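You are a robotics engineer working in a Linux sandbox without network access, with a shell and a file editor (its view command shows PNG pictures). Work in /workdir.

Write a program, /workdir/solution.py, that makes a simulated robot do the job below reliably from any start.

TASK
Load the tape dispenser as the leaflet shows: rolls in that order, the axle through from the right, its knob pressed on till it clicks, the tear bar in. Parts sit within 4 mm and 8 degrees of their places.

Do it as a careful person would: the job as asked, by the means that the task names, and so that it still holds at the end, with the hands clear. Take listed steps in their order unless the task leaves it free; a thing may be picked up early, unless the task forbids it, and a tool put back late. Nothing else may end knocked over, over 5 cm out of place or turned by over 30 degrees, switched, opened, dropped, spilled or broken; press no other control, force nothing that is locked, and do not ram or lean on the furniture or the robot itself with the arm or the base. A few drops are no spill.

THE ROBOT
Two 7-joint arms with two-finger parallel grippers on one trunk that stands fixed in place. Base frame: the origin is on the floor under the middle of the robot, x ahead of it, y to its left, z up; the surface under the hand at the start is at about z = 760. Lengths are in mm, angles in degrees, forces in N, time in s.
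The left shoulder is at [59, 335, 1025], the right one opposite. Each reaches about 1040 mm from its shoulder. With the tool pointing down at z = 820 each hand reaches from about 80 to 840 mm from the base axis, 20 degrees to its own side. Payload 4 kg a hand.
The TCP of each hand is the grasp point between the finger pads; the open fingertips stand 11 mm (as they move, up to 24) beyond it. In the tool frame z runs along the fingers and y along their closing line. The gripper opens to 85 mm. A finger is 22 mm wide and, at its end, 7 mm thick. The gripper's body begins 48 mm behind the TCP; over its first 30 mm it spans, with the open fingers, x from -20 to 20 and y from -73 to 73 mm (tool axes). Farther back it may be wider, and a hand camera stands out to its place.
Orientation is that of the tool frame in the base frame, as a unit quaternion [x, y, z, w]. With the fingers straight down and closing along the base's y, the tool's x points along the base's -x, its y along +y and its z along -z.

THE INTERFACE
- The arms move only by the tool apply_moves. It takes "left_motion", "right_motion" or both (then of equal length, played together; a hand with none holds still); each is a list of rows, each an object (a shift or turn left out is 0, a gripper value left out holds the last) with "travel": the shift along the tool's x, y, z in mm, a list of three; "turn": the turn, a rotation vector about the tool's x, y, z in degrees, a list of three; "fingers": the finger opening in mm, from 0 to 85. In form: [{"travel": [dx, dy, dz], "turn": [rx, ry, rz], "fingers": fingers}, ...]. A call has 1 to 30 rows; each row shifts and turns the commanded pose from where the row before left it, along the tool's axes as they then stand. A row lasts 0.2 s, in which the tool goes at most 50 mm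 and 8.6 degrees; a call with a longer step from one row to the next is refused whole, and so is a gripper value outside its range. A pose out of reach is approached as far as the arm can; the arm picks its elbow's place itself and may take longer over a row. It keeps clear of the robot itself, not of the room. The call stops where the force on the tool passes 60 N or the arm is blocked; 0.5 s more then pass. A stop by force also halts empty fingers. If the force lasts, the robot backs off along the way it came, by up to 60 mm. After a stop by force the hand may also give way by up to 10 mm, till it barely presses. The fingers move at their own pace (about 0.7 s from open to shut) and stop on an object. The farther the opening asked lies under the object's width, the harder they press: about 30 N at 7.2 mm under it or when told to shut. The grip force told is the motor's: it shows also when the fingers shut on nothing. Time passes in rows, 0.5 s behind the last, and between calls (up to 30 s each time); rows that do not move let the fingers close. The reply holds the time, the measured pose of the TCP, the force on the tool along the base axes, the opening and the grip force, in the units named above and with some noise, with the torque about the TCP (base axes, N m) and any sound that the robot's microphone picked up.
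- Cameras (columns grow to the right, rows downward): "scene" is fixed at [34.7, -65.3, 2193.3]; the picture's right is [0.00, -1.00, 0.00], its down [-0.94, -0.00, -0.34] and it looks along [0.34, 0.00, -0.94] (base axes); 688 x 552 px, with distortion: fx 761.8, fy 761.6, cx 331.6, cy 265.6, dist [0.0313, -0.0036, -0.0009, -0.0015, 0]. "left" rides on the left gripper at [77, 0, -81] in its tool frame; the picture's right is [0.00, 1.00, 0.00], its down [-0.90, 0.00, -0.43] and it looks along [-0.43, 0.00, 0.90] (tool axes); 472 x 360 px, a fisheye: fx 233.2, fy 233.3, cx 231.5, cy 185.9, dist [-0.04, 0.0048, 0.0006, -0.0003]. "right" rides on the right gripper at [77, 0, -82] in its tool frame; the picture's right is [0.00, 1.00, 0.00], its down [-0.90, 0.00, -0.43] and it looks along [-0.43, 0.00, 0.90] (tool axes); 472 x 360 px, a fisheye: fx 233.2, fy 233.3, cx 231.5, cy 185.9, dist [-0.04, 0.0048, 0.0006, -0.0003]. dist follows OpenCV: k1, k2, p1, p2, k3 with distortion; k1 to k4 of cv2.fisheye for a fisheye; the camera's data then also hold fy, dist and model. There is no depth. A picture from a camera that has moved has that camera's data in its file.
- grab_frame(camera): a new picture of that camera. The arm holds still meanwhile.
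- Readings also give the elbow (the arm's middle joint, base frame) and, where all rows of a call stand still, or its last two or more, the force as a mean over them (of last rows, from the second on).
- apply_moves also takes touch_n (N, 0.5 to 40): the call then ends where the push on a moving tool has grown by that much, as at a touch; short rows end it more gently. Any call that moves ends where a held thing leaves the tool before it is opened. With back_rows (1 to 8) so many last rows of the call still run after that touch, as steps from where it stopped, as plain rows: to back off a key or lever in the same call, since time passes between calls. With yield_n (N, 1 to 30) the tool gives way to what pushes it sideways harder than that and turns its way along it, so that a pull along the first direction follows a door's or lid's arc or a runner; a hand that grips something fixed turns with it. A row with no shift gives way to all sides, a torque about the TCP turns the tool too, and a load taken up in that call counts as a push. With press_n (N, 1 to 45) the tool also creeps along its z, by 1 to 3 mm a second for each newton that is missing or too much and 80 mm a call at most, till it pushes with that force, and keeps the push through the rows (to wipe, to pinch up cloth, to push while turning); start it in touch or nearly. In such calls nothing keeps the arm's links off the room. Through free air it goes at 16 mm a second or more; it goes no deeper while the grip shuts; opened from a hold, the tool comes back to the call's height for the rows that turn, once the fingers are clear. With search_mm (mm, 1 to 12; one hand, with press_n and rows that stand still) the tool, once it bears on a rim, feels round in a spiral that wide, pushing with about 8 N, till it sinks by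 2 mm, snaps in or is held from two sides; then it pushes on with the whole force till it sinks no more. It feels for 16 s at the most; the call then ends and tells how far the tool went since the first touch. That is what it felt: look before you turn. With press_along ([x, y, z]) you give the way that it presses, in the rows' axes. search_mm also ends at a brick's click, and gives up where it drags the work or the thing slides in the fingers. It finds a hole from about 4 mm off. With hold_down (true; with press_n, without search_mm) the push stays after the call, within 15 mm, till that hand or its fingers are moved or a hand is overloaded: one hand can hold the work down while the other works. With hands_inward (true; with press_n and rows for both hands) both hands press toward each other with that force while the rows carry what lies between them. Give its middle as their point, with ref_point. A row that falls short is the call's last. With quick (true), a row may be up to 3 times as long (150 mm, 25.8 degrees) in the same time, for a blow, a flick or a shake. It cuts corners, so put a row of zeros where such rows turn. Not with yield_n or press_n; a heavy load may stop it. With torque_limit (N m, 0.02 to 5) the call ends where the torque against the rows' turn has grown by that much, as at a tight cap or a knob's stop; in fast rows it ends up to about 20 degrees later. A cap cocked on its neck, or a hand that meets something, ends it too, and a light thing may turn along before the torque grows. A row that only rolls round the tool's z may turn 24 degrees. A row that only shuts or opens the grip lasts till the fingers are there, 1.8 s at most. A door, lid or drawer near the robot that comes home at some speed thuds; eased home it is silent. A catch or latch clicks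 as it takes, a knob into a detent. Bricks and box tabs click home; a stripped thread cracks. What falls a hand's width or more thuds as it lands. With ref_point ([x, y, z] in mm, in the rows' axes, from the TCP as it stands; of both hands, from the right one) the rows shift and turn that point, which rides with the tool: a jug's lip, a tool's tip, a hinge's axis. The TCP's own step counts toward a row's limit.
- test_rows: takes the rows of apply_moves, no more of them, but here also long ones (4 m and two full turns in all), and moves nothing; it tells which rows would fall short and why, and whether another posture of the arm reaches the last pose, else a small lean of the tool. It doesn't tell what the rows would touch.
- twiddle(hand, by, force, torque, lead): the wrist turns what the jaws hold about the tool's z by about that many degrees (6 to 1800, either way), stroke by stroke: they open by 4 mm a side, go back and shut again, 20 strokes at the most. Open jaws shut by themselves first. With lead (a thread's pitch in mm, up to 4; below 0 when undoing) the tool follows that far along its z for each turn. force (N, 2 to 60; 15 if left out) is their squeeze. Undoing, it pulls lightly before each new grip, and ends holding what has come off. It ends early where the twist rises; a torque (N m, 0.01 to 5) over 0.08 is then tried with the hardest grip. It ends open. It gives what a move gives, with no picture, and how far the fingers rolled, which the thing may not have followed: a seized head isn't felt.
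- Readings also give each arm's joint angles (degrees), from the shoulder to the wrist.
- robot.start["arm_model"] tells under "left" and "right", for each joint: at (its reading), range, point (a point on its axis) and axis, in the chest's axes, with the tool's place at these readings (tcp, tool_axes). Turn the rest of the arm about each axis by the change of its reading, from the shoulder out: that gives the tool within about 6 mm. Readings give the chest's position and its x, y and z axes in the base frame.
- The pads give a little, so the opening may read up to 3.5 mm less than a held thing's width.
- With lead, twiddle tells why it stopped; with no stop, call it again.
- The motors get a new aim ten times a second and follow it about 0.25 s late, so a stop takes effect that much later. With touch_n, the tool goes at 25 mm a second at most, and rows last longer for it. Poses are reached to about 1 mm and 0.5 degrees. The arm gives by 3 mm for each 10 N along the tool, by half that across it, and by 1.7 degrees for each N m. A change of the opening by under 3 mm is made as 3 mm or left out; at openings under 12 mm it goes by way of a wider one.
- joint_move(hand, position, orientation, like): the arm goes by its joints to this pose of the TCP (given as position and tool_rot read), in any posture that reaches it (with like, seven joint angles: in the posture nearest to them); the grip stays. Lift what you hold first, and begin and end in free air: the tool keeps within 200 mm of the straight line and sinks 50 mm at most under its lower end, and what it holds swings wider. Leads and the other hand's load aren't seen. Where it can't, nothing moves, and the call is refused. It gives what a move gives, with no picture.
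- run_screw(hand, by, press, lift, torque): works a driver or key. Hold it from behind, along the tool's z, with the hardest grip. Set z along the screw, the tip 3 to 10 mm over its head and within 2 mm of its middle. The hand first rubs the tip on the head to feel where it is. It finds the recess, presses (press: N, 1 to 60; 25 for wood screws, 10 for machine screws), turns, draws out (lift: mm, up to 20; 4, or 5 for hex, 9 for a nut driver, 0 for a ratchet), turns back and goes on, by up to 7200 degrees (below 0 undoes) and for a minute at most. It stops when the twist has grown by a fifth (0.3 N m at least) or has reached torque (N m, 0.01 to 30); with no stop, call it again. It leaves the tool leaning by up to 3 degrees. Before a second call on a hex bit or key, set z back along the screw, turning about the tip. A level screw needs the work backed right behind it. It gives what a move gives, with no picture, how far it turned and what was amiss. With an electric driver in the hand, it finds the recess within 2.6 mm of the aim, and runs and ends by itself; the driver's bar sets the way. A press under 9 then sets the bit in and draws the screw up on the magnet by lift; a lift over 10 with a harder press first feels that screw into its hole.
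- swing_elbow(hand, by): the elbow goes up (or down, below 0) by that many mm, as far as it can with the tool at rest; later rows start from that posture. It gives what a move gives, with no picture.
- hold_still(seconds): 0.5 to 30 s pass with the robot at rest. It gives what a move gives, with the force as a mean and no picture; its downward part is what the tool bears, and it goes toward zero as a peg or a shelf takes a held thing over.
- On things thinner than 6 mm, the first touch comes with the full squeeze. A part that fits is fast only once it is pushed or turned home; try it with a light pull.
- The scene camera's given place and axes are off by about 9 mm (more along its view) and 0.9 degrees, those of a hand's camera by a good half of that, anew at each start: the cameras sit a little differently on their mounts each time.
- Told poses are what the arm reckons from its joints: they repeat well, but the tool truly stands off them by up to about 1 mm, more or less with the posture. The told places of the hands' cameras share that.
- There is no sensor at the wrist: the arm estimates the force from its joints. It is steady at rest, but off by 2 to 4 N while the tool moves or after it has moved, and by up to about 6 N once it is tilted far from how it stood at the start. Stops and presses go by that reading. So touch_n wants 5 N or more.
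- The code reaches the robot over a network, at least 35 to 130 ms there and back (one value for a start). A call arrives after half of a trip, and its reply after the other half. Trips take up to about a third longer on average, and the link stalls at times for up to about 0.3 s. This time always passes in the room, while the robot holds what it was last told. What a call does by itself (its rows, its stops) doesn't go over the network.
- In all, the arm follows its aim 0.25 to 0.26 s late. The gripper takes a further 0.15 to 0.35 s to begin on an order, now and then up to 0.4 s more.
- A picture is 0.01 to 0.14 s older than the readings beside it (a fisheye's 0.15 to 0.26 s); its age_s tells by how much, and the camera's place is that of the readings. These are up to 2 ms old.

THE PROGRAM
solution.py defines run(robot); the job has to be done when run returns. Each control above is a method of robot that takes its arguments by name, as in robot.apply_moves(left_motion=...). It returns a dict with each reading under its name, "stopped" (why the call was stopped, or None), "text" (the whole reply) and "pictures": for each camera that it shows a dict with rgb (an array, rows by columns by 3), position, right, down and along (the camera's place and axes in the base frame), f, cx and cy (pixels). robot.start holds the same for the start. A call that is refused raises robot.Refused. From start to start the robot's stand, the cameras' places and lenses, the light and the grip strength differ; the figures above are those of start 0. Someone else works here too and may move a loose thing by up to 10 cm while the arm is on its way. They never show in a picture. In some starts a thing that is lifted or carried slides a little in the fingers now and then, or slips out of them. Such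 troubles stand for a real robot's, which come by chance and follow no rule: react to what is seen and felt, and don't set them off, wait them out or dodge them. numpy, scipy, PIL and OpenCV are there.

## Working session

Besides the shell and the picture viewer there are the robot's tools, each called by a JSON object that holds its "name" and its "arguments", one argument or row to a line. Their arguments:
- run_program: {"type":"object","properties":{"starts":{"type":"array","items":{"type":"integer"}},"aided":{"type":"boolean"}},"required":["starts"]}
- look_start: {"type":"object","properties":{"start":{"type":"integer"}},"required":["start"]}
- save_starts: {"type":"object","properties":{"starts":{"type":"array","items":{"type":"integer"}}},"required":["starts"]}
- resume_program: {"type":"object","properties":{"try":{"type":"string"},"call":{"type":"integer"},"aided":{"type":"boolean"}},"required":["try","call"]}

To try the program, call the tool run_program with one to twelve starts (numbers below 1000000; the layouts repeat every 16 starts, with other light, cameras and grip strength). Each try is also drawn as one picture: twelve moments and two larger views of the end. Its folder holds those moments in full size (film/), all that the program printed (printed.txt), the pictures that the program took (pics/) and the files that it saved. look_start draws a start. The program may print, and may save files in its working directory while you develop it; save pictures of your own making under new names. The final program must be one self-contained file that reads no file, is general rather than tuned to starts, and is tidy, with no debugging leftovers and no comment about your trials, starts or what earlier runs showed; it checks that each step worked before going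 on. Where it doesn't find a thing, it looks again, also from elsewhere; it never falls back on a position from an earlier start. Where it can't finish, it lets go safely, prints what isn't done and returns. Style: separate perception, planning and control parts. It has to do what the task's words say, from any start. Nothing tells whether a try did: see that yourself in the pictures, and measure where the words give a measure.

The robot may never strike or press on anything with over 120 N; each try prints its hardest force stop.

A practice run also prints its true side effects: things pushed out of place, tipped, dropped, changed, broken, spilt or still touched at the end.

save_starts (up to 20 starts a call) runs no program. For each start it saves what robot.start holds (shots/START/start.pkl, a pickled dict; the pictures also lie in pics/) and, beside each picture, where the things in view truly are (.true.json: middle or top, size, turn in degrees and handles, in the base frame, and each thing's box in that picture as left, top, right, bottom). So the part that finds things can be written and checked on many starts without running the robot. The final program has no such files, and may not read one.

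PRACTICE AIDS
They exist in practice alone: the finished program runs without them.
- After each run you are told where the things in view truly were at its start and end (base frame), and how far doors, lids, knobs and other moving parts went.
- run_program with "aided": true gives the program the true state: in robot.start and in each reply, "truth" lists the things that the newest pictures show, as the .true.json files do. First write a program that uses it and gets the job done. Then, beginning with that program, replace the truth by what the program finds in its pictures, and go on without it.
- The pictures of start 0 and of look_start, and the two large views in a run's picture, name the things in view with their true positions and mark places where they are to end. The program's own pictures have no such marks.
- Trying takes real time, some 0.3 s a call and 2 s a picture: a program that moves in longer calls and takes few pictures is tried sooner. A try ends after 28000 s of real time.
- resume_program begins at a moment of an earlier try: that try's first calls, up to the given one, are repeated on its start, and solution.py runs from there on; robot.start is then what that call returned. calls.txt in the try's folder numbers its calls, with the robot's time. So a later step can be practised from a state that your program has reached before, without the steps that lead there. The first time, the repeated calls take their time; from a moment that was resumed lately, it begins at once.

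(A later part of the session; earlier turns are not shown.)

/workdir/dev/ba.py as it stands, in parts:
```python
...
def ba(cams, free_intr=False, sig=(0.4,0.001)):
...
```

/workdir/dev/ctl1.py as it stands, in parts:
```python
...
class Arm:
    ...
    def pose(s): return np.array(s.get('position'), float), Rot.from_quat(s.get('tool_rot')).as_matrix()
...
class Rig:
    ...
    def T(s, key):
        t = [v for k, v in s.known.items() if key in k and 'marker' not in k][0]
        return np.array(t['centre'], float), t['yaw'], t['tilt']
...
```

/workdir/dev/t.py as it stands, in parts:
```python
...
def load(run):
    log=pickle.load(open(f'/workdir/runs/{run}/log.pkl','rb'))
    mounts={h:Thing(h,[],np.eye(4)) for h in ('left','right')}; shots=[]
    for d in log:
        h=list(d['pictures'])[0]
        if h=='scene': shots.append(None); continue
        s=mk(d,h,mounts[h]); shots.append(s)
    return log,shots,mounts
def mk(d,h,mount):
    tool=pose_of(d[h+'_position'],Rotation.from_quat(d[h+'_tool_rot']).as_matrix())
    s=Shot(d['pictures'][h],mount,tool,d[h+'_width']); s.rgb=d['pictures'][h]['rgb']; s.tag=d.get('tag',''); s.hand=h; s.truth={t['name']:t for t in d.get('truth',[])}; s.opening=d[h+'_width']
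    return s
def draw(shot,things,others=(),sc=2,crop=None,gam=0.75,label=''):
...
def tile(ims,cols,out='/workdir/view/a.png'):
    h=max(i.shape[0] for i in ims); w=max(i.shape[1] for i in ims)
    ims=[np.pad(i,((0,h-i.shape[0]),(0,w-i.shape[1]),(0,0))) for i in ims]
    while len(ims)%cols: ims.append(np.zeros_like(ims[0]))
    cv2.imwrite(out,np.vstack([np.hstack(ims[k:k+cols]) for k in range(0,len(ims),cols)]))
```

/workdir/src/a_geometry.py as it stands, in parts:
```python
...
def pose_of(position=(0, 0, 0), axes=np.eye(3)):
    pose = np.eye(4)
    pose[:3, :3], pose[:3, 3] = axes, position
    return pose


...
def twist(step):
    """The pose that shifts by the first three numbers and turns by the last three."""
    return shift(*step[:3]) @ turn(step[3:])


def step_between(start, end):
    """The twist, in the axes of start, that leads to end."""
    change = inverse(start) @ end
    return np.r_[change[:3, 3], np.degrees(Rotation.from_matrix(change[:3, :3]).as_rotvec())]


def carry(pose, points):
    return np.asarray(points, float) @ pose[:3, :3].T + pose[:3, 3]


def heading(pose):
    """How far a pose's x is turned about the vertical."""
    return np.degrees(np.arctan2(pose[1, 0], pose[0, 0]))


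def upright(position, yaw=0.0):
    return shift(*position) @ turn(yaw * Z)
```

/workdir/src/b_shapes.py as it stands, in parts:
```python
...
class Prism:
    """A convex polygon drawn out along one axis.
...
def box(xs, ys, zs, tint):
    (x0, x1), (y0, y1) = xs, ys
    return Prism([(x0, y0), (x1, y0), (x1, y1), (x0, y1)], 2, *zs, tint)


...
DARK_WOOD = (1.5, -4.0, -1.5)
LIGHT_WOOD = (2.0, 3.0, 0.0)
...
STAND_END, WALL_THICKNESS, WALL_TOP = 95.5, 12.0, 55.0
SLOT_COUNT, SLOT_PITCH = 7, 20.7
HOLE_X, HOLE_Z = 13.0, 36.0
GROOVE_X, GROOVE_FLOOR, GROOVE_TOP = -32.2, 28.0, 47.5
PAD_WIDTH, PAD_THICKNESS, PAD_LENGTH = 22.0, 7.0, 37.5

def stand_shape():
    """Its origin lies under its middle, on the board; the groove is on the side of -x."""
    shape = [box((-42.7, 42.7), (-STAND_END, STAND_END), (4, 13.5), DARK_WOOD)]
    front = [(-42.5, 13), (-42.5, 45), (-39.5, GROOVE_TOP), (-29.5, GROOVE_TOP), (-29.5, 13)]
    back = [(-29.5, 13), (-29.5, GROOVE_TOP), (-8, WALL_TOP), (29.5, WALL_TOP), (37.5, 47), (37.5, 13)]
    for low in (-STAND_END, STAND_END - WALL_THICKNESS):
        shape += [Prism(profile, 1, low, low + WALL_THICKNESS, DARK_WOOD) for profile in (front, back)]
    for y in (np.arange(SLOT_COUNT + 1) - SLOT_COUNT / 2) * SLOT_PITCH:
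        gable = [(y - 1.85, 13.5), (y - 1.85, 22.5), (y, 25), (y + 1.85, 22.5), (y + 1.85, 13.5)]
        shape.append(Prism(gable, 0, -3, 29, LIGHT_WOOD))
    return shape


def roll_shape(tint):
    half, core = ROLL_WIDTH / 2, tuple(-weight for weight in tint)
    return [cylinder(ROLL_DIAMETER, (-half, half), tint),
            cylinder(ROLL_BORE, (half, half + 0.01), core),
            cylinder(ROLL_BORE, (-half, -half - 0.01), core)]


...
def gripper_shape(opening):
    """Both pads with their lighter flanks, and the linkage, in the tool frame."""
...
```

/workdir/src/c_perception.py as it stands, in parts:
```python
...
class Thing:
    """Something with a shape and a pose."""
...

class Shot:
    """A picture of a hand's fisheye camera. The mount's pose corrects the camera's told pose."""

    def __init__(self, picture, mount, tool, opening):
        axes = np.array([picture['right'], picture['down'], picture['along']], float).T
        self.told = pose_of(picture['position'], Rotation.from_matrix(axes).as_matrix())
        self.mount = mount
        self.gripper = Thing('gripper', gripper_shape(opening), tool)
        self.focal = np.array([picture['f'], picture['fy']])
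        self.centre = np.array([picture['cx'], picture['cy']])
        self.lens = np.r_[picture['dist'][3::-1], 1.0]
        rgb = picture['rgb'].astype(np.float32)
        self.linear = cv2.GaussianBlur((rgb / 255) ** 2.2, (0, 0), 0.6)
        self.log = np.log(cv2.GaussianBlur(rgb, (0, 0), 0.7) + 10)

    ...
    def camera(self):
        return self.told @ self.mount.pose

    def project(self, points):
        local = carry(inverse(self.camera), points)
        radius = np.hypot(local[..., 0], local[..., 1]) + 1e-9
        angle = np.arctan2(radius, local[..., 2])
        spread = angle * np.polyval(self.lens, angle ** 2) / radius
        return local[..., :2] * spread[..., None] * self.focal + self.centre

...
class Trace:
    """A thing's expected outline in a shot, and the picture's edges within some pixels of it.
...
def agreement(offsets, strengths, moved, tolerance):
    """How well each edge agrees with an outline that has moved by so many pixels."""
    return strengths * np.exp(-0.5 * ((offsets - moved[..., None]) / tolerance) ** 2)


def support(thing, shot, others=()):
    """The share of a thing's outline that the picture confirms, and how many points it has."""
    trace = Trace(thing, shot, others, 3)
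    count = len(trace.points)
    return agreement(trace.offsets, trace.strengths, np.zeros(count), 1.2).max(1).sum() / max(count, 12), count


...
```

View /workdir/view/a.png

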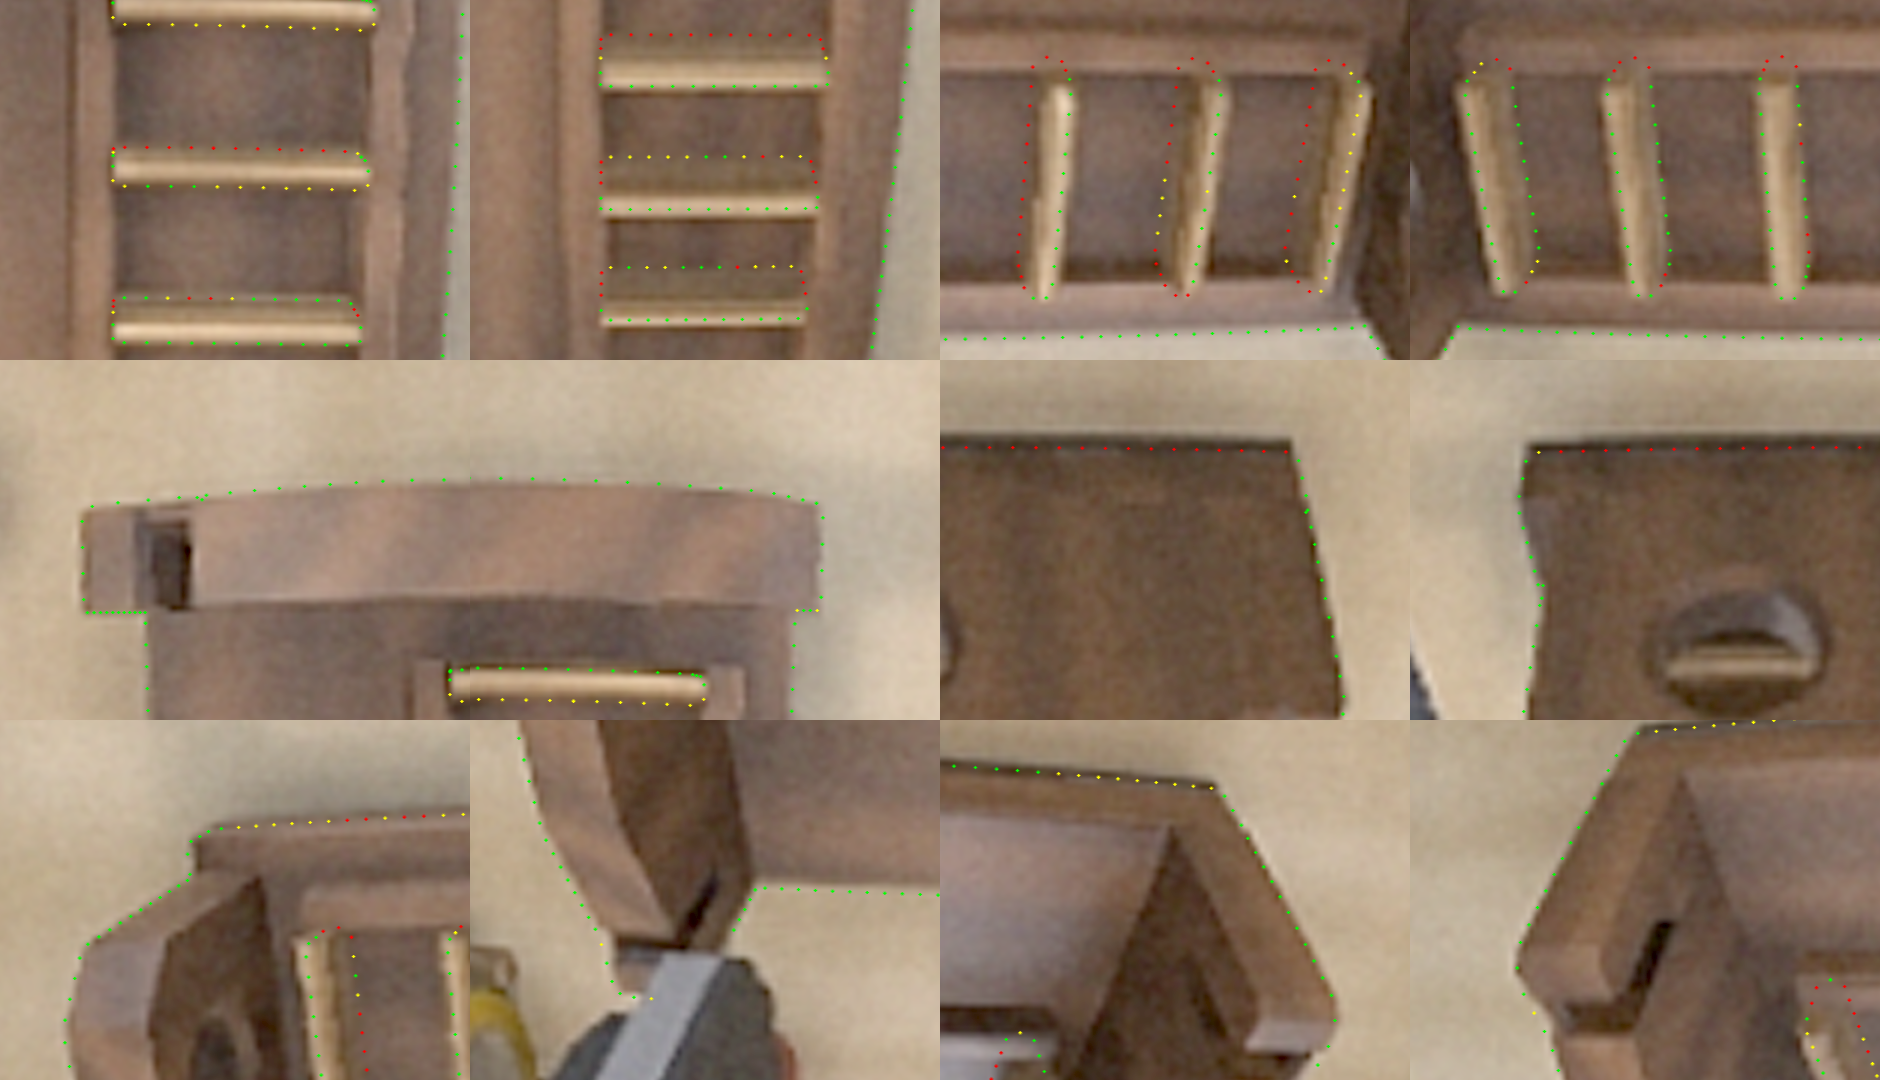

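```bash
cd /workdir; cat > dev/t3.py <<'E'
exec(open('/workdir/dev/t.py').read())
sys.path.insert(0,'/workdir/dev')
log,shots,mounts=load('005_start0'); cams=pickle.load(open('/workdir/runs/005_start0/cams.pkl','rb'))
for s,c in zip(shots,cams): s.told=pose_of(c.C,c.R)
def shape(p):
    sh=[box((-p['bx'],p['bx']),(-p['e'],p['e']),(p['z0'],p['z1']),DARK_WOOD)]
    front=[(-p['fx'],13),(-p['fx'],p['fz']),(-p['fx2'],p['gt']),(-p['gx'],p['gt']),(-p['gx'],13)]
    back=[(-p['gx'],13),(-p['gx'],p['gt']),(-p['tx'],p['top']),(p['tx2'],p['top']),(p['rx'],p['rz']),(p['rx'],13)]
    for lo,hi in ((-p['e'],-p['i']),(p['i'],p['e'])): sh+=[Prism(q,1,lo,hi,DARK_WOOD) for q in (front,back)]
    for y in (np.arange(8)-3.5)*p['pitch']:
        sh.append(Prism([(y-p['dw'],p['dz0']),(y,p['dz1']),(y+p['dw'],p['dz0'])],0,p['dx0'],p['dx1'],LIGHT_WOOD))
    return sh
p=dict(bx=42.7,e=95.5,z0=1,z1=13.5,fx=42.5,fz=45,fx2=39.5,gt=47.5,gx=29.5,tx=8,top=55,tx2=29.5,rx=37.5,rz=47,i=83.5,pitch=20.7,dw=1.6,dz0=22.5,dz1=24.5,dx0=-3,dx1=29)
stand=Thing('stand',shape(p),upright((607.08,-109.74,771.15))); S=shots[:15]
def resid(p):
    stand.shape=shape(p); trs=[Trace(stand,s,(),3) for s in S]; return trs
def score(p):
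    tot=0;n=0
    for tr in resid(p):
        a=agreement(tr.offsets,tr.strengths,np.zeros(len(tr.points)),0.8).max(1); tot+=a.sum(); n+=len(a)
    return tot/n
best=score(p); print(best)
for st in (0.5,0.5,0.25,0.25,0.12):
    for k in p:
        for sg in (1,-1):
            imp=False
            for _ in range(3):
                q=dict(p); q[k]+=sg*st*(0.1 if k=='pitch' else 1); v=score(q)
                if v>best+2e-4: best,p,imp=v,q,True
                else: break
            if imp: break
    stand.shape=shape(p); fit({stand:(5,5,0,0,0,3)},[(stand,s) for s in S],search=False); best=score(p)
    print(round(best,3),{k:round(v,2) for k,v in p.items()},stand.place,heading(stand.pose))
# pads
from scipy.optimize import minimize
log,shots,mounts=load('005_start0'); mounts['right'].pose=twist([-1.83,-0.11,4.3,-0.19,0.09,-0.06])
g=shots[1].gripper
for s in shots[:12]:
    g=s.gripper; p0=g.pose.copy(); fit({g:(3,3,4,0,0,1)},[(g,s)]); print(step_between(p0,g.pose),support(g,s))
tile([draw(s,[s.gripper],sc=5,crop=(1400,420),gam=0.5) for s in shots[1:12:4]],1)
E
time python3 dev/t3.py
```

```text
0.625370621215109
0.759 {'bx': 42.7, 'e': 95.5, 'z0': 1.5, 'z1': 13.5, 'fx': 43.0, 'fz': 44.0, 'fx2': 39.5, 'gt': 46.5, 'gx': 29.0, 'tx': 8, 'top': 55, 'tx2': 28.5, 'rx': 37.5, 'rz': 47, 'i': 83.5, 'pitch': 20.85, 'dw': 1.6, 'dz0': 24.0, 'dz1': 24.0, 'dx0': -2.5, 'dx1': 29.5} [ 607.17 -109.76  771.15] 0.026565706390388993
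0.763 {'bx': 42.7, 'e': 95.5, 'z0': 1.5, 'z1': 13.5, 'fx': 43.0, 'fz': 44.0, 'fx2': 40.0, 'gt': 46.5, 'gx': 30.0, 'tx': 7.5, 'top': 55, 'tx2': 28.5, 'rx': 37.5, 'rz': 46.5, 'i': 83.5, 'pitch': 20.85, 'dw': 0.6, 'dz0': 24.0, 'dz1': 24.0, 'dx0': -2.5, 'dx1': 29.5} [ 607.18 -109.76  771.15] 0.026912048462667617
0.767 {'bx': 42.7, 'e': 95.5, 'z0': 1.25, 'z1': 13.25, 'fx': 43.0, 'fz': 44.0, 'fx2': 40.25, 'gt': 46.5, 'gx': 30.25, 'tx': 7.5, 'top': 55, 'tx2': 28.5, 'rx': 37.5, 'rz': 46.5, 'i': 83.5, 'pitch': 20.85, 'dw': 0.6, 'dz0': 24.0, 'dz1': 24.0, 'dx0': -2.75, 'dx1': 29.5} [ 607.22 -109.74  771.15] 0.025878075787475023
0.767 {'bx': 42.7, 'e': 95.5, 'z0': 1.25, 'z1': 13.25, 'fx': 43.0, 'fz': 44.0, 'fx2': 40.25, 'gt': 46.5, 'gx': 30.25, 'tx': 7.5, 'top': 55, 'tx2': 28.5, 'rx': 37.5, 'rz': 46.5, 'i': 83.5, 'pitch': 20.85, 'dw': 0.6, 'dz0': 24.0, 'dz1': 24.0, 'dx0': -2.75, 'dx1': 29.5} [ 607.22 -109.74  771.15] 0.025997731692049657
0.772 {'bx': 42.82, 'e': 95.5, 'z0': 1.37, 'z1': 13.01, 'fx': 43.0, 'fz': 44.0, 'fx2': 40.25, 'gt': 46.5, 'gx': 30.25, 'tx': 7.5, 'top': 55, 'tx2': 28.5, 'rx': 37.5, 'rz': 46.5, 'i': 83.5, 'pitch': 20.85, 'dw': 0.6, 'dz0': 24.0, 'dz1': 24.0, 'dx0': -2.75, 'dx1': 29.5} [ 607.23 -109.74  771.15] 0.020046734005283843
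[-0.96 -0.08  0.66  0.    0.    0.14] (np.float64(0.4013279269238874), 114)
[-1.1   0.19  0.73  0.   -0.    0.2 ] (np.float64(0.4160456576473029), 114)
[ 0.76 -0.89 -0.36  0.    0.    0.11] (np.float64(0.37316338902827406), 114)
[-0.99  0.05  0.43 -0.    0.   -0.08] (np.float64(0.4481644148798675), 114)
[-0.7   0.55  0.52 -0.   -0.    0.18] (np.float64(0.38040951642235893), 114)
[ 1.36  1.31 -0.52 -0.   -0.   -0.2 ] (np.float64(0.32035848760096497), 114)
[ 1.68  0.79  0.47  0.   -0.   -1.18] (np.float64(0.3620810809018461), 114)
[-0.22  0.33  0.59  0.   -0.   -0.14] (np.float64(0.43122237966336047), 114)
[ 0.28  0.17  1.07 -0.    0.    0.04] (np.float64(0.49319514632953304), 114)
[ 0.02  0.21  1.09  0.   -0.   -0.05] (np.float64(0.5291012267977964), 114)
[ 2.61 -0.41 -0.29 -0.    0.   -1.42] (np.float64(0.3471971693587681), 114)
[ 2.2  -0.42 -1.17 -0.    0.   -0.07] (np.float64(0.3189371597219288), 114)
real	0m29.687s
user	0m29.046s
sys	0m0.500s
```

View /workdir/view/a.png

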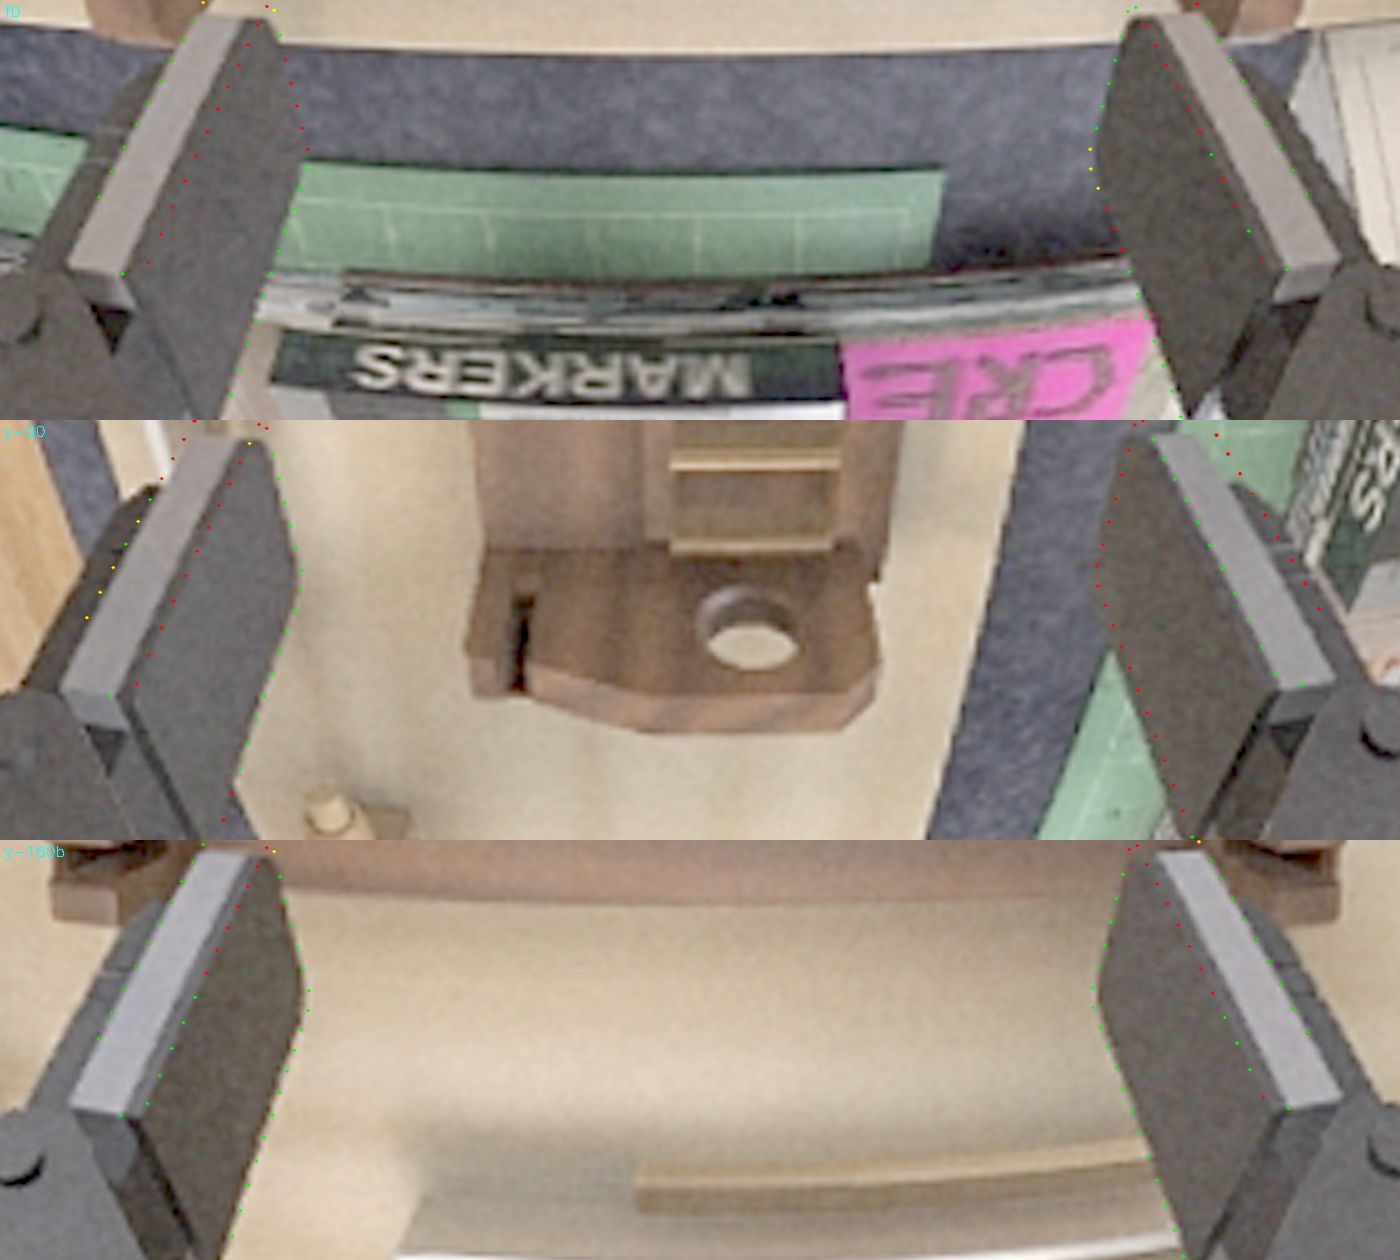

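```bash
cd /workdir; python3 - <<'E'
import re
s=open('src/b_shapes.py').read()
a=s.index('def stand_shape'); b=s.index('def roll_shape')
s=s[:a]+'''def stand_shape():
    """Its origin lies under its middle, on the board; the groove is on the side of -x."""
    shape = [box((-42.8, 42.8), (-STAND_END, STAND_END), (1.3, 13.1), DARK_WOOD)]
    front = [(-42.8, 13), (-42.8, 44), (-40.2, GROOVE_TOP), (-30, GROOVE_TOP), (-30, 13)]
    back = [(-30, 13), (-30, GROOVE_TOP), (-7.5, WALL_TOP), (28.5, WALL_TOP), (37.5, 46.5), (37.5, 13)]
    for low in (-STAND_END, STAND_END - WALL_THICKNESS):
        shape += [Prism(profile, 1, low, low + WALL_THICKNESS, DARK_WOOD) for profile in (front, back)]
    for y in (np.arange(SLOT_COUNT + 1) - SLOT_COUNT / 2) * SLOT_PITCH:
        shape.append(box((-2.7, 29.5), (y - 1.4, y + 1.4), (24, 24.01), LIGHT_WOOD))
    return shape


'''+s[b:]
s=s.replace('7, 20.7','7, 20.85').replace('-32.2, 28.0, 47.5','-32.2, 28.0, 46.7')
open('src/b_shapes.py','w').write(s)
E
cat > dev/t4.py <<'E'
exec(open('/workdir/dev/t.py').read())
sys.path.insert(0,'/workdir/dev')
def calib(stand,S,m):
    m.pose=np.eye(4); p0=stand.pose.copy(); seen=[]
    for s in S:
        stand.pose=p0.copy(); fit({stand:(10,10,8,0,0,5)},[(stand,s)]); seen.append(stand.pose)
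    from scipy.optimize import least_squares
    C=np.array([[x,y,z] for x in(-40,40) for y in (-90,90) for z in (30,)])
    obs=[s.project(carry(p,C)) for s,p in zip(S,seen)]
    def res(v):
        m.pose=twist(v[:6]); stand.pose=p0@twist([*v[6:9],0,0,v[9]])
        return np.r_[np.concatenate([(s.project(carry(stand.pose,C))-o).ravel() for s,o in zip(S,obs)]),v[:3]/4,v[3:6]/0.5]
    r=least_squares(res,np.zeros(10)); res(r.x); a=step_between(np.eye(4),m.pose)
    for k in range(2): fit({m:(4,4,4,.6,.6,.6),stand:(5,5,5,0,0,3)},[(stand,s) for s in S],search=False)
    return a,step_between(np.eye(4),m.pose)
if __name__=='__main__':
  log,shots,mounts=load('005_start0'); m=mounts['right']
  print('ref -1.83,-0.11,4.3,-0.19,0.09,-0.06   607.2 -109.74 771.15')
  for div in (1,0):
    for idx in (range(15),[1,5,8,11],[4,7,10],[2,6,9,14],[3,5,11,12],[4,6,8,14]):
        stand=Thing('stand',stand_shape()[:5+8*div],upright((607,-110,771.5))); S=[shots[i] for i in idx]
        a,b=calib(stand,S,m); print(div,list(idx)[:4],a,b,stand.place,round(heading(stand.pose),2),[round(support(stand,s)[0],2).item() for s in S[:4]])
E
python3 dev/t4.py
```

```text
ref -1.83,-0.11,4.3,-0.19,0.09,-0.06   607.2 -109.74 771.15
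1 [0, 1, 2, 3] [-2.06  0.34  4.02 -0.13  0.12  0.  ] [-2.89 -0.69  4.2  -0.42  0.33  0.26] [ 607.22 -109.58  771.59] -0.15 [0.83, 0.79, 0.73, 0.78]
1 [1, 5, 8, 11] [-0.74  1.75  0.86 -0.09 -0.32 -0.18] [-4.96 -0.41  1.13 -0.75  0.86 -0.84] [ 607.15 -109.78  775.07] 1.05 [0.83, 0.75, 0.72, 0.81]
1 [4, 7, 10] [-1.42  1.52  0.71 -0.32 -0.    0.01] [-3.9   2.5  -0.34 -0.24  0.66 -0.28] [ 607.4  -109.68  777.02] 0.4 [0.84, 0.75, 0.81]
1 [2, 6, 9, 14] [-2.09  0.47  3.87 -0.06  0.17 -0.04] [-1.96 -0.39  4.03 -0.31  0.14 -0.07] [ 607.17 -109.49  771.65] 0.02 [0.73, 0.74, 0.8, 0.81]
1 [3, 5, 11, 12] [-1.57  0.89  4.31  0.1   0.01  0.05] [-3.92 -1.06  4.74 -0.38  0.66  0.44] [ 606.94 -109.62  770.4 ] -0.07 [0.74, 0.83, 0.82, 0.75]
1 [4, 6, 8, 14] [-1.73  1.23  3.34 -0.06 -0.1   0.19] [-2.14  1.41  3.19 -0.04 -0.03  0.43] [ 607.32 -109.9   772.98] -0.5 [0.85, 0.73, 0.75, 0.81]
0 [0, 1, 2, 3] [-2.23  0.15  3.77 -0.19  0.24  0.32] [-2.53 -0.57  4.15 -0.36  0.27  0.1 ] [ 607.21 -109.75  771.39] -0.03 [0.85, 0.8, 0.75, 0.78]
0 [1, 5, 8, 11] [-0.77  1.83  0.9  -0.05 -0.31 -0.17] [-1.52  0.42  0.77 -0.48 -0.01 -0.4 ] [ 607.08 -109.85  774.89] 0.44 [0.81, 0.84, 0.66, 0.77]
0 [4, 7, 10] [-1.49  1.34  0.59 -0.38  0.01  0.01] [-3.95  0.75  0.58 -0.54  0.67 -0.17] [ 607.39 -109.74  776.05] 0.32 [0.85, 0.73, 0.73]
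0 [2, 6, 9, 14] [-2.93 -0.54  3.3  -0.5   0.97 -0.48] [-2.34 -0.35  3.86 -0.3   0.23  0.05] [ 607.15 -109.63  771.71] -0.03 [0.75, 0.83, 0.85, 0.82]
0 [3, 5, 11, 12] [-1.63  0.89  4.21  0.1   0.03  0.04] [-3.73 -0.99  4.75 -0.39  0.64 -0.26] [ 606.88 -109.93  770.3 ] 0.49 [0.74, 0.86, 0.76, 0.89]
0 [4, 6, 8, 14] [-1.76  1.02  3.5  -0.09 -0.1   0.2 ] [-2.06  0.7   3.22 -0.22 -0.01  0.33] [ 607.34 -109.79  772.76] -0.4 [0.86, 0.83, 0.69, 0.83]
```

```bash
cd /workdir; cat > dev/t5.py <<'E'
exec(open('/workdir/dev/t.py').read())
log,shots,mounts=load('005_start0'); mounts['right'].pose=twist([-1.83,-0.11,4.3,-0.19,0.09,-0.06])
def shape(p,opening=85.2):
    tip=p['tip']; sh=[box((-40, 40), (-45, 45), (-120, -60), None)]
    for side in (-1,1):
        i=side*opening/2+p['y0']
        sh+=[box((p['x0'],p['x1']),(i+side*p['c'],i+side*p['b']),(p['bot'],tip),BLACK),
             Prism(list(zip((i+side*p['a'],i+side*p['b'],i+side*p['b'],i+side*p['a']),np.repeat((p['bot'],tip),2))),0,p['x1'],p['x1']+0.01,GREY),
             box((-9, 9), (i+side*p['b'], i+side*(p['b']+6)), (tip - 45, tip - 7), None),
             box((-20, 20), (i+side*3, i+side*49), (-80, p['bot']-5), None)]
    return sh
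p=dict(tip=9.7,bot=-26.5,x0=-11,x1=11,a=1.2,b=7.3,c=0,y0=0)
S=shots[:23]
def score(p):
    tot=0;n=0; sh=shape(p)
    for s in S[::2]:
        s.gripper.shape=sh; tr=Trace(s.gripper,s,(),3)
        a=agreement(tr.offsets,tr.strengths,np.zeros(len(tr.points)),0.8).max(1); tot+=a.sum(); n+=len(a)
    return tot/n
best=score(p); print(best)
for st in (1,0.5,0.5,0.25,0.25,0.12,0.12,0.06):
    for k in p:
        for sg in (1,-1):
            imp=False
            for _ in range(3):
                q=dict(p); q[k]+=sg*st; v=score(q)
                if v>best+2e-4: best,p,imp=v,q,True
                else: break
            if imp: break
    print(round(best,3),{k:round(v,2) for k,v in p.items()})
for s in shots[:23:2]:
    g=s.gripper; g.shape=shape(p); p0=g.pose.copy(); fit({g:(3,3,4,0,0,1)},[(g,s)]); print(step_between(p0,g.pose),support(g,s)); g.pose=p0
tile([draw(s,[s.gripper],sc=5,crop=(1400,420),gam=0.5) for s in shots[0:12:8]],1)
E
time python3 dev/t5.py
```

```text
0.30352946961356386
0.309 {'tip': 9.7, 'bot': -25.5, 'x0': -12, 'x1': 11, 'a': 1.2, 'b': 7.3, 'c': 0, 'y0': 0}
0.334 {'tip': 9.7, 'bot': -25.5, 'x0': -11.5, 'x1': 10.5, 'a': 2.2, 'b': 7.3, 'c': 0, 'y0': 0}
0.334 {'tip': 9.7, 'bot': -25.5, 'x0': -11.5, 'x1': 10.5, 'a': 2.2, 'b': 7.3, 'c': 0, 'y0': 0}
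0.34 {'tip': 9.7, 'bot': -25.5, 'x0': -11.5, 'x1': 10.25, 'a': 2.2, 'b': 7.3, 'c': 0, 'y0': -0.25}
0.344 {'tip': 9.95, 'bot': -25.5, 'x0': -11.25, 'x1': 10.25, 'a': 2.2, 'b': 7.3, 'c': 0, 'y0': -0.25}
0.345 {'tip': 10.07, 'bot': -25.5, 'x0': -11.25, 'x1': 10.25, 'a': 2.2, 'b': 7.3, 'c': 0, 'y0': -0.25}
0.345 {'tip': 10.07, 'bot': -25.5, 'x0': -11.25, 'x1': 10.25, 'a': 2.2, 'b': 7.3, 'c': 0, 'y0': -0.25}
0.345 {'tip': 10.07, 'bot': -25.5, 'x0': -11.25, 'x1': 10.25, 'a': 2.26, 'b': 7.3, 'c': 0, 'y0': -0.25}
[-0.77 -0.    0.12  0.    0.   -0.15] (np.float64(0.5951546710483067), 126)
[-0.52  0.13  0.32  0.    0.   -0.04] (np.float64(0.6214602381967768), 126)
[-0.51  0.67  0.    0.   -0.   -0.18] (np.float64(0.5864820254393118), 126)
[-0.09  0.96  0.4  -0.    0.   -0.16] (np.float64(0.6322777067601849), 126)
[ 0.43  0.29  0.36 -0.   -0.   -0.22] (np.float64(0.6299502408493118), 126)
[ 0.37  0.02 -0.08 -0.   -0.    0.03] (np.float64(0.5162263078662788), 126)
[-0.25 -0.34  0.07  0.   -0.   -0.09] (np.float64(0.631048182297465), 126)
[-0.05 -0.25 -0.47  0.    0.   -0.08] (np.float64(0.628167810511146), 126)
[ 0.05 -0.26  0.36 -0.   -0.   -0.03] (np.float64(0.6463169632699597), 126)
[ 0.68 -0.45 -0.19  0.   -0.   -0.29] (np.float64(0.532051858646282), 126)
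[ 0.2   0.93  0.34  0.   -0.    0.  ] (np.float64(0.6244669047165475), 126)
[-0.33  1.12  0.73 -0.   -0.   -0.02] (np.float64(0.5940726238107009), 126)
real	0m6.979s
user	0m6.790s
sys	0m0.287s
```

View /workdir/view/a.png

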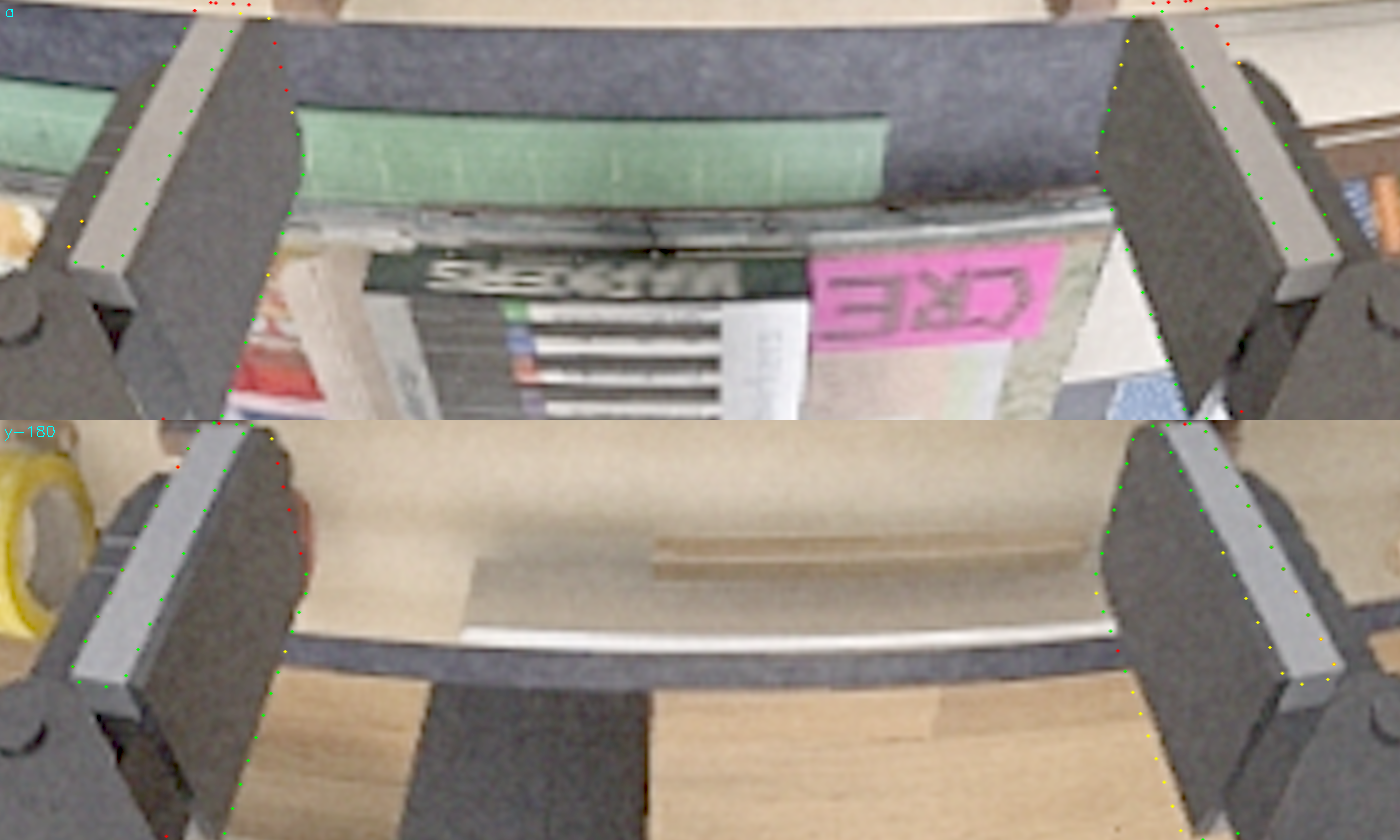

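```bash
cd /workdir; cat > dev/t6.py <<'E'
exec(open('/workdir/dev/t.py').read())
np.set_printoptions(precision=3)
for run in ('005_start0','011_start8'):
    log,shots,mounts=load(run)
    ref={}
    for d,s in list(zip(log,shots))[:14]:
        r=inverse(s.gripper.pose)@s.told; ref.setdefault(s.hand,r); print(s.hand,s.tag,r[:3,3],step_between(ref[s.hand],r)[3:],d[s.hand+'_tool_rot'],d[s.hand+'_position'],d['pictures'][s.hand]['position'])
np.set_printoptions(precision=8); print(d['pictures'][s.hand]['right'],d['pictures'][s.hand]['dist'])
E
python3 dev/t6.py
```

```text
right a [ 76.4  -0.4 -81.2] [ 0. -0.  0.] [0.0, 1.0, 0.0, 0.0] [559.8, -110.9, 951.2] [ 483.4 -111.3 1032.4]
right f0 [ 76.363  -0.2   -81.247] [-0.025  0.004 -0.054] [0.0, 1.0, 0.0, -0.001] [606.6, -109.5, 881.1] [ 530.4 -109.7  962.5]
right f-25 [ 76.707  -0.26  -81.041] [-0.04  -0.051 -0.057] [0.001, 0.976, 0.001, 0.218] [565.1, -110.4, 879.8] [ 461.2 -110.6  920.5]
right f+20 [ 76.483   0.132 -81.304] [-0.074 -0.15  -0.025] [-0.002, 0.985, 0.001, -0.173] [586.1, -109.9, 886.2] [ 541.9 -110.2  988.7]
right y-45 [ 76.598   0.222 -81.421] [ 0.092  0.019 -0.055] [0.384, 0.923, -0.003, 0.001] [603.7, -106.9, 890.0] [549.9 -51.9 971.1]
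right y-90 [ 76.9     0.47  -81.302] [ 0.151 -0.016 -0.088] [0.707, 0.707, -0.001, -0.001] [606.7, -104.8, 889.8] [607.4 -27.9 971.1]
right y-90b [ 77.042   0.665 -80.968] [ 0.057 -0.121 -0.116] [0.684, 0.682, -0.184, 0.182] [607.9, -167.1, 864.7] [609.  -59.9 896.3]
right y-135 [ 76.916   0.179 -81.284] [ 0.155 -0.064 -0.093] [0.924, 0.383, -0.001, -0.001] [613.0, -104.2, 898.9] [667.7 -50.  980.1]
right y-180 [ 77.5     0.086 -81.1  ] [ 0.108 -0.149 -0.123] [1.0, 0.002, 0.0, -0.002] [611.2, -110.4, 889.3] [ 688.7 -110.5  970.4]
right y-180b [ 77.318   0.34  -80.779] [ 0.045 -0.146  0.014] [0.976, 0.002, 0.218, -0.001] [572.9, -109.5, 864.1] [ 608.5 -109.8  970.1]
right y-225 [ 77.508  -0.162 -81.457] [ 0.059 -0.115  0.03 ] [0.923, -0.384, 0.001, 0.0] [613.4, -116.1, 899.1] [ 668.  -170.9  980.7]
right y-270 [ 76.915  -0.446 -81.39 ] [ 0.014 -0.032 -0.031] [0.707, -0.707, 0.002, -0.001] [607.7, -115.5, 890.2] [ 607.8 -192.3  971.7]
right y-270b [ 76.974  -0.704 -81.276] [-0.033 -0.123 -0.13 ] [-0.682, 0.684, 0.184, 0.182] [606.5, -233.3, 874.5] [ 607.1 -340.6  906.4]
right y-270c [ 77.596  -0.325 -81.4  ] [-0.106 -0.106 -0.014] [0.655, -0.654, -0.269, -0.267] [606.8, -228.4, 857.3] [ 607.4 -340.8  860.9]
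left leaflet [ 77.851   0.24  -80.907] [ 0.  0. -0.] [0.0, 0.991, 0.001, 0.131] [673.2, 59.9, 927.4] [577.   60.  985.3]
right cal0 [ 76.3     0.147 -81.2  ] [0. 0. 0.] [0.001, 1.0, 0.0, 0.0] [697.3, -239.9, 899.6] [ 621.  -239.6  980.8]
right cal1 [ 77.711   0.409 -81.103] [0.054 0.063 0.057] [0.924, 0.383, -0.001, 0.001] [713.5, -223.8, 900.4] [ 768.8 -168.9  981.3]
right cal2 [ 76.597  -1.017 -81.1  ] [ 0.118  0.042 -0.044] [-0.706, 0.708, 0.0, 0.0] [646.9, -462.3, 927.4] [ 647.7 -538.9 1008.5]
left cal0 [ 77.713   0.366 -80.871] [-0.017 -0.028  0.087] [0.011, 0.986, -0.13, 0.102] [666.3, -119.3, 908.2] [574.2 -98.4 968.7]
left cal1 [ 76.845   0.678 -80.973] [ 0.016 -0.059  0.145] [-0.686, 0.706, -0.17, 0.049] [676.2, -141.0, 896.0] [ 646.9 -202.7  984.3]
right over teal [ 76.9    -0.77  -80.907] [0.082 0.049 0.057] [0.699, -0.699, 0.109, -0.109] [717.8, 44.2, 878.9] [693.9 -32.7 956.2]
right hover teal [ 76.611  -0.377 -81.11 ] [ 0.13  -0.067  0.106] [0.709, -0.705, 0.011, -0.01] [719.8, -147.6, 877.8] [ 718.2 -224.1  959. ]
right placed teal [ 76.913  -0.842 -80.808] [0.073 0.037 0.023] [0.708, -0.706, 0.013, -0.012] [718.6, -147.4, 890.3] [ 716.8 -224.2  971.2]
right over yellow [ 76.987  -0.467 -81.21 ] [ 0.079 -0.15   0.137] [0.708, -0.706, -0.001, 0.0] [612.0, -51.5, 879.7] [ 612.8 -128.6  960.8]
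right hover yellow [ 76.627  -0.666 -81.01 ] [0.15  0.055 0.053] [0.708, -0.706, 0.014, -0.012] [719.4, -168.7, 878.9] [ 717.3 -245.1  960.1]
right placed yellow [ 76.744  -1.056 -81.085] [0.067 0.026 0.045] [0.708, -0.706, 0.014, -0.011] [718.0, -168.6, 888.8] [ 716.4 -245.   970.2]
right over purple [ 76.919  -0.421 -81.095] [ 0.14  -0.021  0.033] [0.709, -0.705, -0.001, 0.002] [612.6, -3.2, 879.3] [613.8 -80.  960.5]
right hover purple [ 76.717  -0.927 -80.988] [0.132 0.083 0.049] [0.708, -0.706, 0.002, -0.001] [719.4, -188.8, 878.5] [ 720.2 -265.4  959.6]
[-1.     -0.0044 -0.0036] [-0.04    0.0048  0.0006 -0.0003]
```

```bash
cd /workdir; cat > dev/t7.py <<'E'
import sys; sys.path.insert(0,'dev')
from ba import *
for run,h,n in (('005_start0','right',23),('011_start8','right',27),('011_start6','right',27)):
    log,cams=load('runs/'+run); sel=[i for i in range(n) if h in log[i]['pictures'] and 'hover' not in log[i]['tag']]
    log=[log[i] for i in sel]; cams=[cams[i] for i in sel]
    print(run,len(sel)); ba(cams)
    v=np.mean([c.R.T@(c.C-d[h+'_position']) for c,d in zip(cams,log)],0)
    for c,d in zip(cams,log): c.C=np.array(d[h+'_position'])+c.R@v
    print(' from tool'); ba(cams)
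E
time python3 dev/t7.py
```

```text
005_start0 23
tracks 1331 obs 3210 [173 273 125 151 213 192 150 185 134 309 221 235 169 112 239  27  30  61  51  36  56  39  29]
med 0.11153288475603113 inl 0.8024922118380062 mount [-1.83 -0.11  4.3 ] [-0.19  0.09 -0.06] sd [0.14 0.23 0.32] [0.03 0.03 0.04] intr 6.879610303256453e-08 -2.372563321982205e-08 [0. 0.]
per view rms [0.32 0.29 0.39] [0.02 0.04 0.04]
 from tool
tracks 1328 obs 3204 [173 273 125 151 213 192 150 185 134 308 221 234 169 112 238  27  29  60  50  36  56  39  29]
med 0.11070917602789893 inl 0.8027465667915106 mount [-1.8   0.08  4.05] [-0.19  0.09 -0.06] sd [0.14 0.23 0.31] [0.03 0.03 0.04] intr 9.142500504143588e-08 -9.32389135071547e-09 [0. 0.]
per view rms [0.29 0.29 0.32] [0.02 0.03 0.04]
011_start8 17
tracks 1964 obs 5150 [121 134  18 396 387 112 462 181 492 174 485 293 487 180 505 329 394]
med 0.08703049198454316 inl 0.8966990291262136 mount [ 2.51 -1.42  0.66] [-0.16  0.01 -0.23] sd [0.23 0.51 0.96] [0.04 0.05 0.06] intr -3.030032509018758e-08 -9.073484186435255e-08 [0. 0.]
per view rms [0.16 0.21 0.33] [0.01 0.03 0.02]
 from tool
tracks 1964 obs 5149 [121 133  18 396 388 112 463 181 492 174 485 293 487 179 505 329 393]
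med 0.08764513124780644 inl 0.8964847543212274 mount [ 3.15 -1.32  0.24] [-0.15  0.01 -0.21] sd [0.23 0.51 0.96] [0.04 0.05 0.06] intr -3.7163023907701335e-08 -9.309977554324209e-08 [0. 0.]
per view rms [0.12 0.21 0.27] [0.01 0.03 0.02]
011_start6 7
tracks 220 obs 460 [ 29  42   8  43 155  39 144]
med 0.06182835953429161 inl 0.8630434782608696 mount [-0.95 -1.87  8.9 ] [ 0.18 -0.61 -0.01] sd [0.43 0.92 2.06] [0.08 0.08 0.12] intr 8.345206036276782e-09 2.1638583190402795e-08 [0. 0.]
per view rms [0.1  0.13 0.07] [0.02 0.01 0.02]
 from tool
tracks 220 obs 460 [ 29  43   8  43 155  39 143]
med 0.06369688726968303 inl 0.8652173913043478 mount [-0.85 -1.28  9.8 ] [ 0.13 -0.63  0.05] sd [0.4  0.9  1.96] [0.08 0.08 0.12] intr 2.1806939112325775e-08 2.027568536658489e-08 [0. 0.]
per view rms [0.1  0.14 0.1 ] [0.02 0.02 0.03]
real	1m22.432s
user	2m4.756s
sys	0m1.182s
```

```bash
cd /workdir; python3 - <<'E'
s=open('src/c_perception.py').read()
a=s.index('class Shot:'); b=s.index('        self.focal')
s=s[:a]+'''def camera_mount(picture, tool):
    """A hand's camera as a thing whose pose is given in the tool frame."""
    axes = np.array([picture['right'], picture['down'], picture['along']], float).T
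    return Thing('camera', [], inverse(tool) @ pose_of(picture['position'], Rotation.from_matrix(axes).as_matrix()))


class Shot:
    """A picture of a hand's fisheye camera."""

    def __init__(self, picture, mount, tool, opening):
        self.mount = mount
        self.gripper = Thing('gripper', gripper_shape(opening), tool)
'''+s[b:]
s=s.replace("return self.told @ self.mount.pose","return self.gripper.pose @ self.mount.pose")
open('src/c_perception.py','w').write(s)
s=open('dev/t.py').read()
s=s.replace("mounts={h:Thing(h,[],np.eye(4)) for h in ('left','right')}","mounts={}").replace("        s=mk(d,h,mounts[h])","        if h not in mounts: mounts[h]=mount_of(d,h)\n        s=mk(d,h,mounts[h])")
s+='''def tool_of(d,h): return pose_of(d[h+'_position'],Rotation.from_quat(d[h+'_tool_rot']).as_matrix())
def mount_of(d,h):
    m=camera_mount(d['pictures'][h],tool_of(d,h)); m.told=m.pose.copy(); return m
'''
open('dev/t.py','w').write(s)
s=open('dev/t5.py').read()
s=s.replace("mounts['right'].pose=twist([-1.83,-0.11,4.3,-0.19,0.09,-0.06])","""m=mounts['right']
M=[inverse(tool_of(d,'right'))@tool_of(d,'right')@mount_of(d,'right').pose for d in log[:23]]
m.pose=m.pose@twist(np.mean([step_between(m.pose,q) for q in M],0))@twist([-1.8,0.08,4.05,-0.19,0.09,-0.06]); print(m.pose,step_between(m.told,m.pose))""")
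open('dev/t5.py','w').write(s)
E
time python3 dev/t5.py
```

```text
[[  0.    -0.9   -0.43  75.19]
 [  1.     0.     0.    -1.83]
 [ -0.    -0.43   0.9  -77.62]
 [  0.     0.     0.     1.  ]] [-1.44 -0.45  3.75 -0.16  0.   -0.1 ]
0.36926947008723227
0.468 {'tip': 10.7, 'bot': -26.5, 'x0': -11, 'x1': 11, 'a': 1.2, 'b': 6.3, 'c': 0, 'y0': 0}
0.51 {'tip': 11.2, 'bot': -26.5, 'x0': -11, 'x1': 11.5, 'a': 1.2, 'b': 6.3, 'c': 0, 'y0': 0}
0.516 {'tip': 10.7, 'bot': -27.0, 'x0': -11, 'x1': 11.5, 'a': 1.2, 'b': 6.3, 'c': 0, 'y0': 0}
0.522 {'tip': 10.7, 'bot': -26.75, 'x0': -11, 'x1': 11.5, 'a': 1.2, 'b': 6.05, 'c': 0, 'y0': 0}
0.525 {'tip': 10.95, 'bot': -26.75, 'x0': -11, 'x1': 11.5, 'a': 1.2, 'b': 6.05, 'c': 0, 'y0': 0}
0.534 {'tip': 10.95, 'bot': -26.87, 'x0': -10.88, 'x1': 11.5, 'a': 1.2, 'b': 6.17, 'c': -0.12, 'y0': 0.12}
0.538 {'tip': 10.71, 'bot': -26.87, 'x0': -10.76, 'x1': 11.5, 'a': 1.32, 'b': 6.17, 'c': -0.12, 'y0': 0.12}
0.544 {'tip': 10.65, 'bot': -26.87, 'x0': -10.82, 'x1': 11.44, 'a': 1.32, 'b': 6.17, 'c': -0.12, 'y0': 0.06}
[ 0.25  0.15 -0.33  0.    0.    0.28] (np.float64(0.5375146748888823), 148)
[ 0.17  0.06 -0.01  0.    0.    0.22] (np.float64(0.5861815967731944), 148)
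[ 0.04  0.02  0.05 -0.   -0.    0.17] (np.float64(0.5316116787029277), 148)
[ 0.21  0.05 -0.04 -0.   -0.    0.05] (np.float64(0.5973190510246743), 148)
[ 0.2   0.24  0.03 -0.    0.    0.32] (np.float64(0.6126650995444191), 148)
[ 0.11  0.12  0.28 -0.    0.    0.43] (np.float64(0.5033510040810261), 148)
[ 0.14  0.02  0.04  0.   -0.   -0.12] (np.float64(0.5851033804887692), 148)
[ 0.24  0.18 -0.2   0.    0.    0.25] (np.float64(0.5689520196849732), 148)
[ 0.2   0.05 -0.05 -0.   -0.    0.12] (np.float64(0.6044698175639107), 148)
[ 0.02  0.12  0.05  0.   -0.   -0.12] (np.float64(0.4976124066284747), 148)
[ 0.19  0.07 -0.39 -0.    0.    0.28] (np.float64(0.5810856603010164), 148)
[ 0.1   0.08 -0.26  0.    0.   -0.13] (np.float64(0.5500170198536123), 148)
real	0m7.274s
user	0m7.054s
sys	0m0.365s
```

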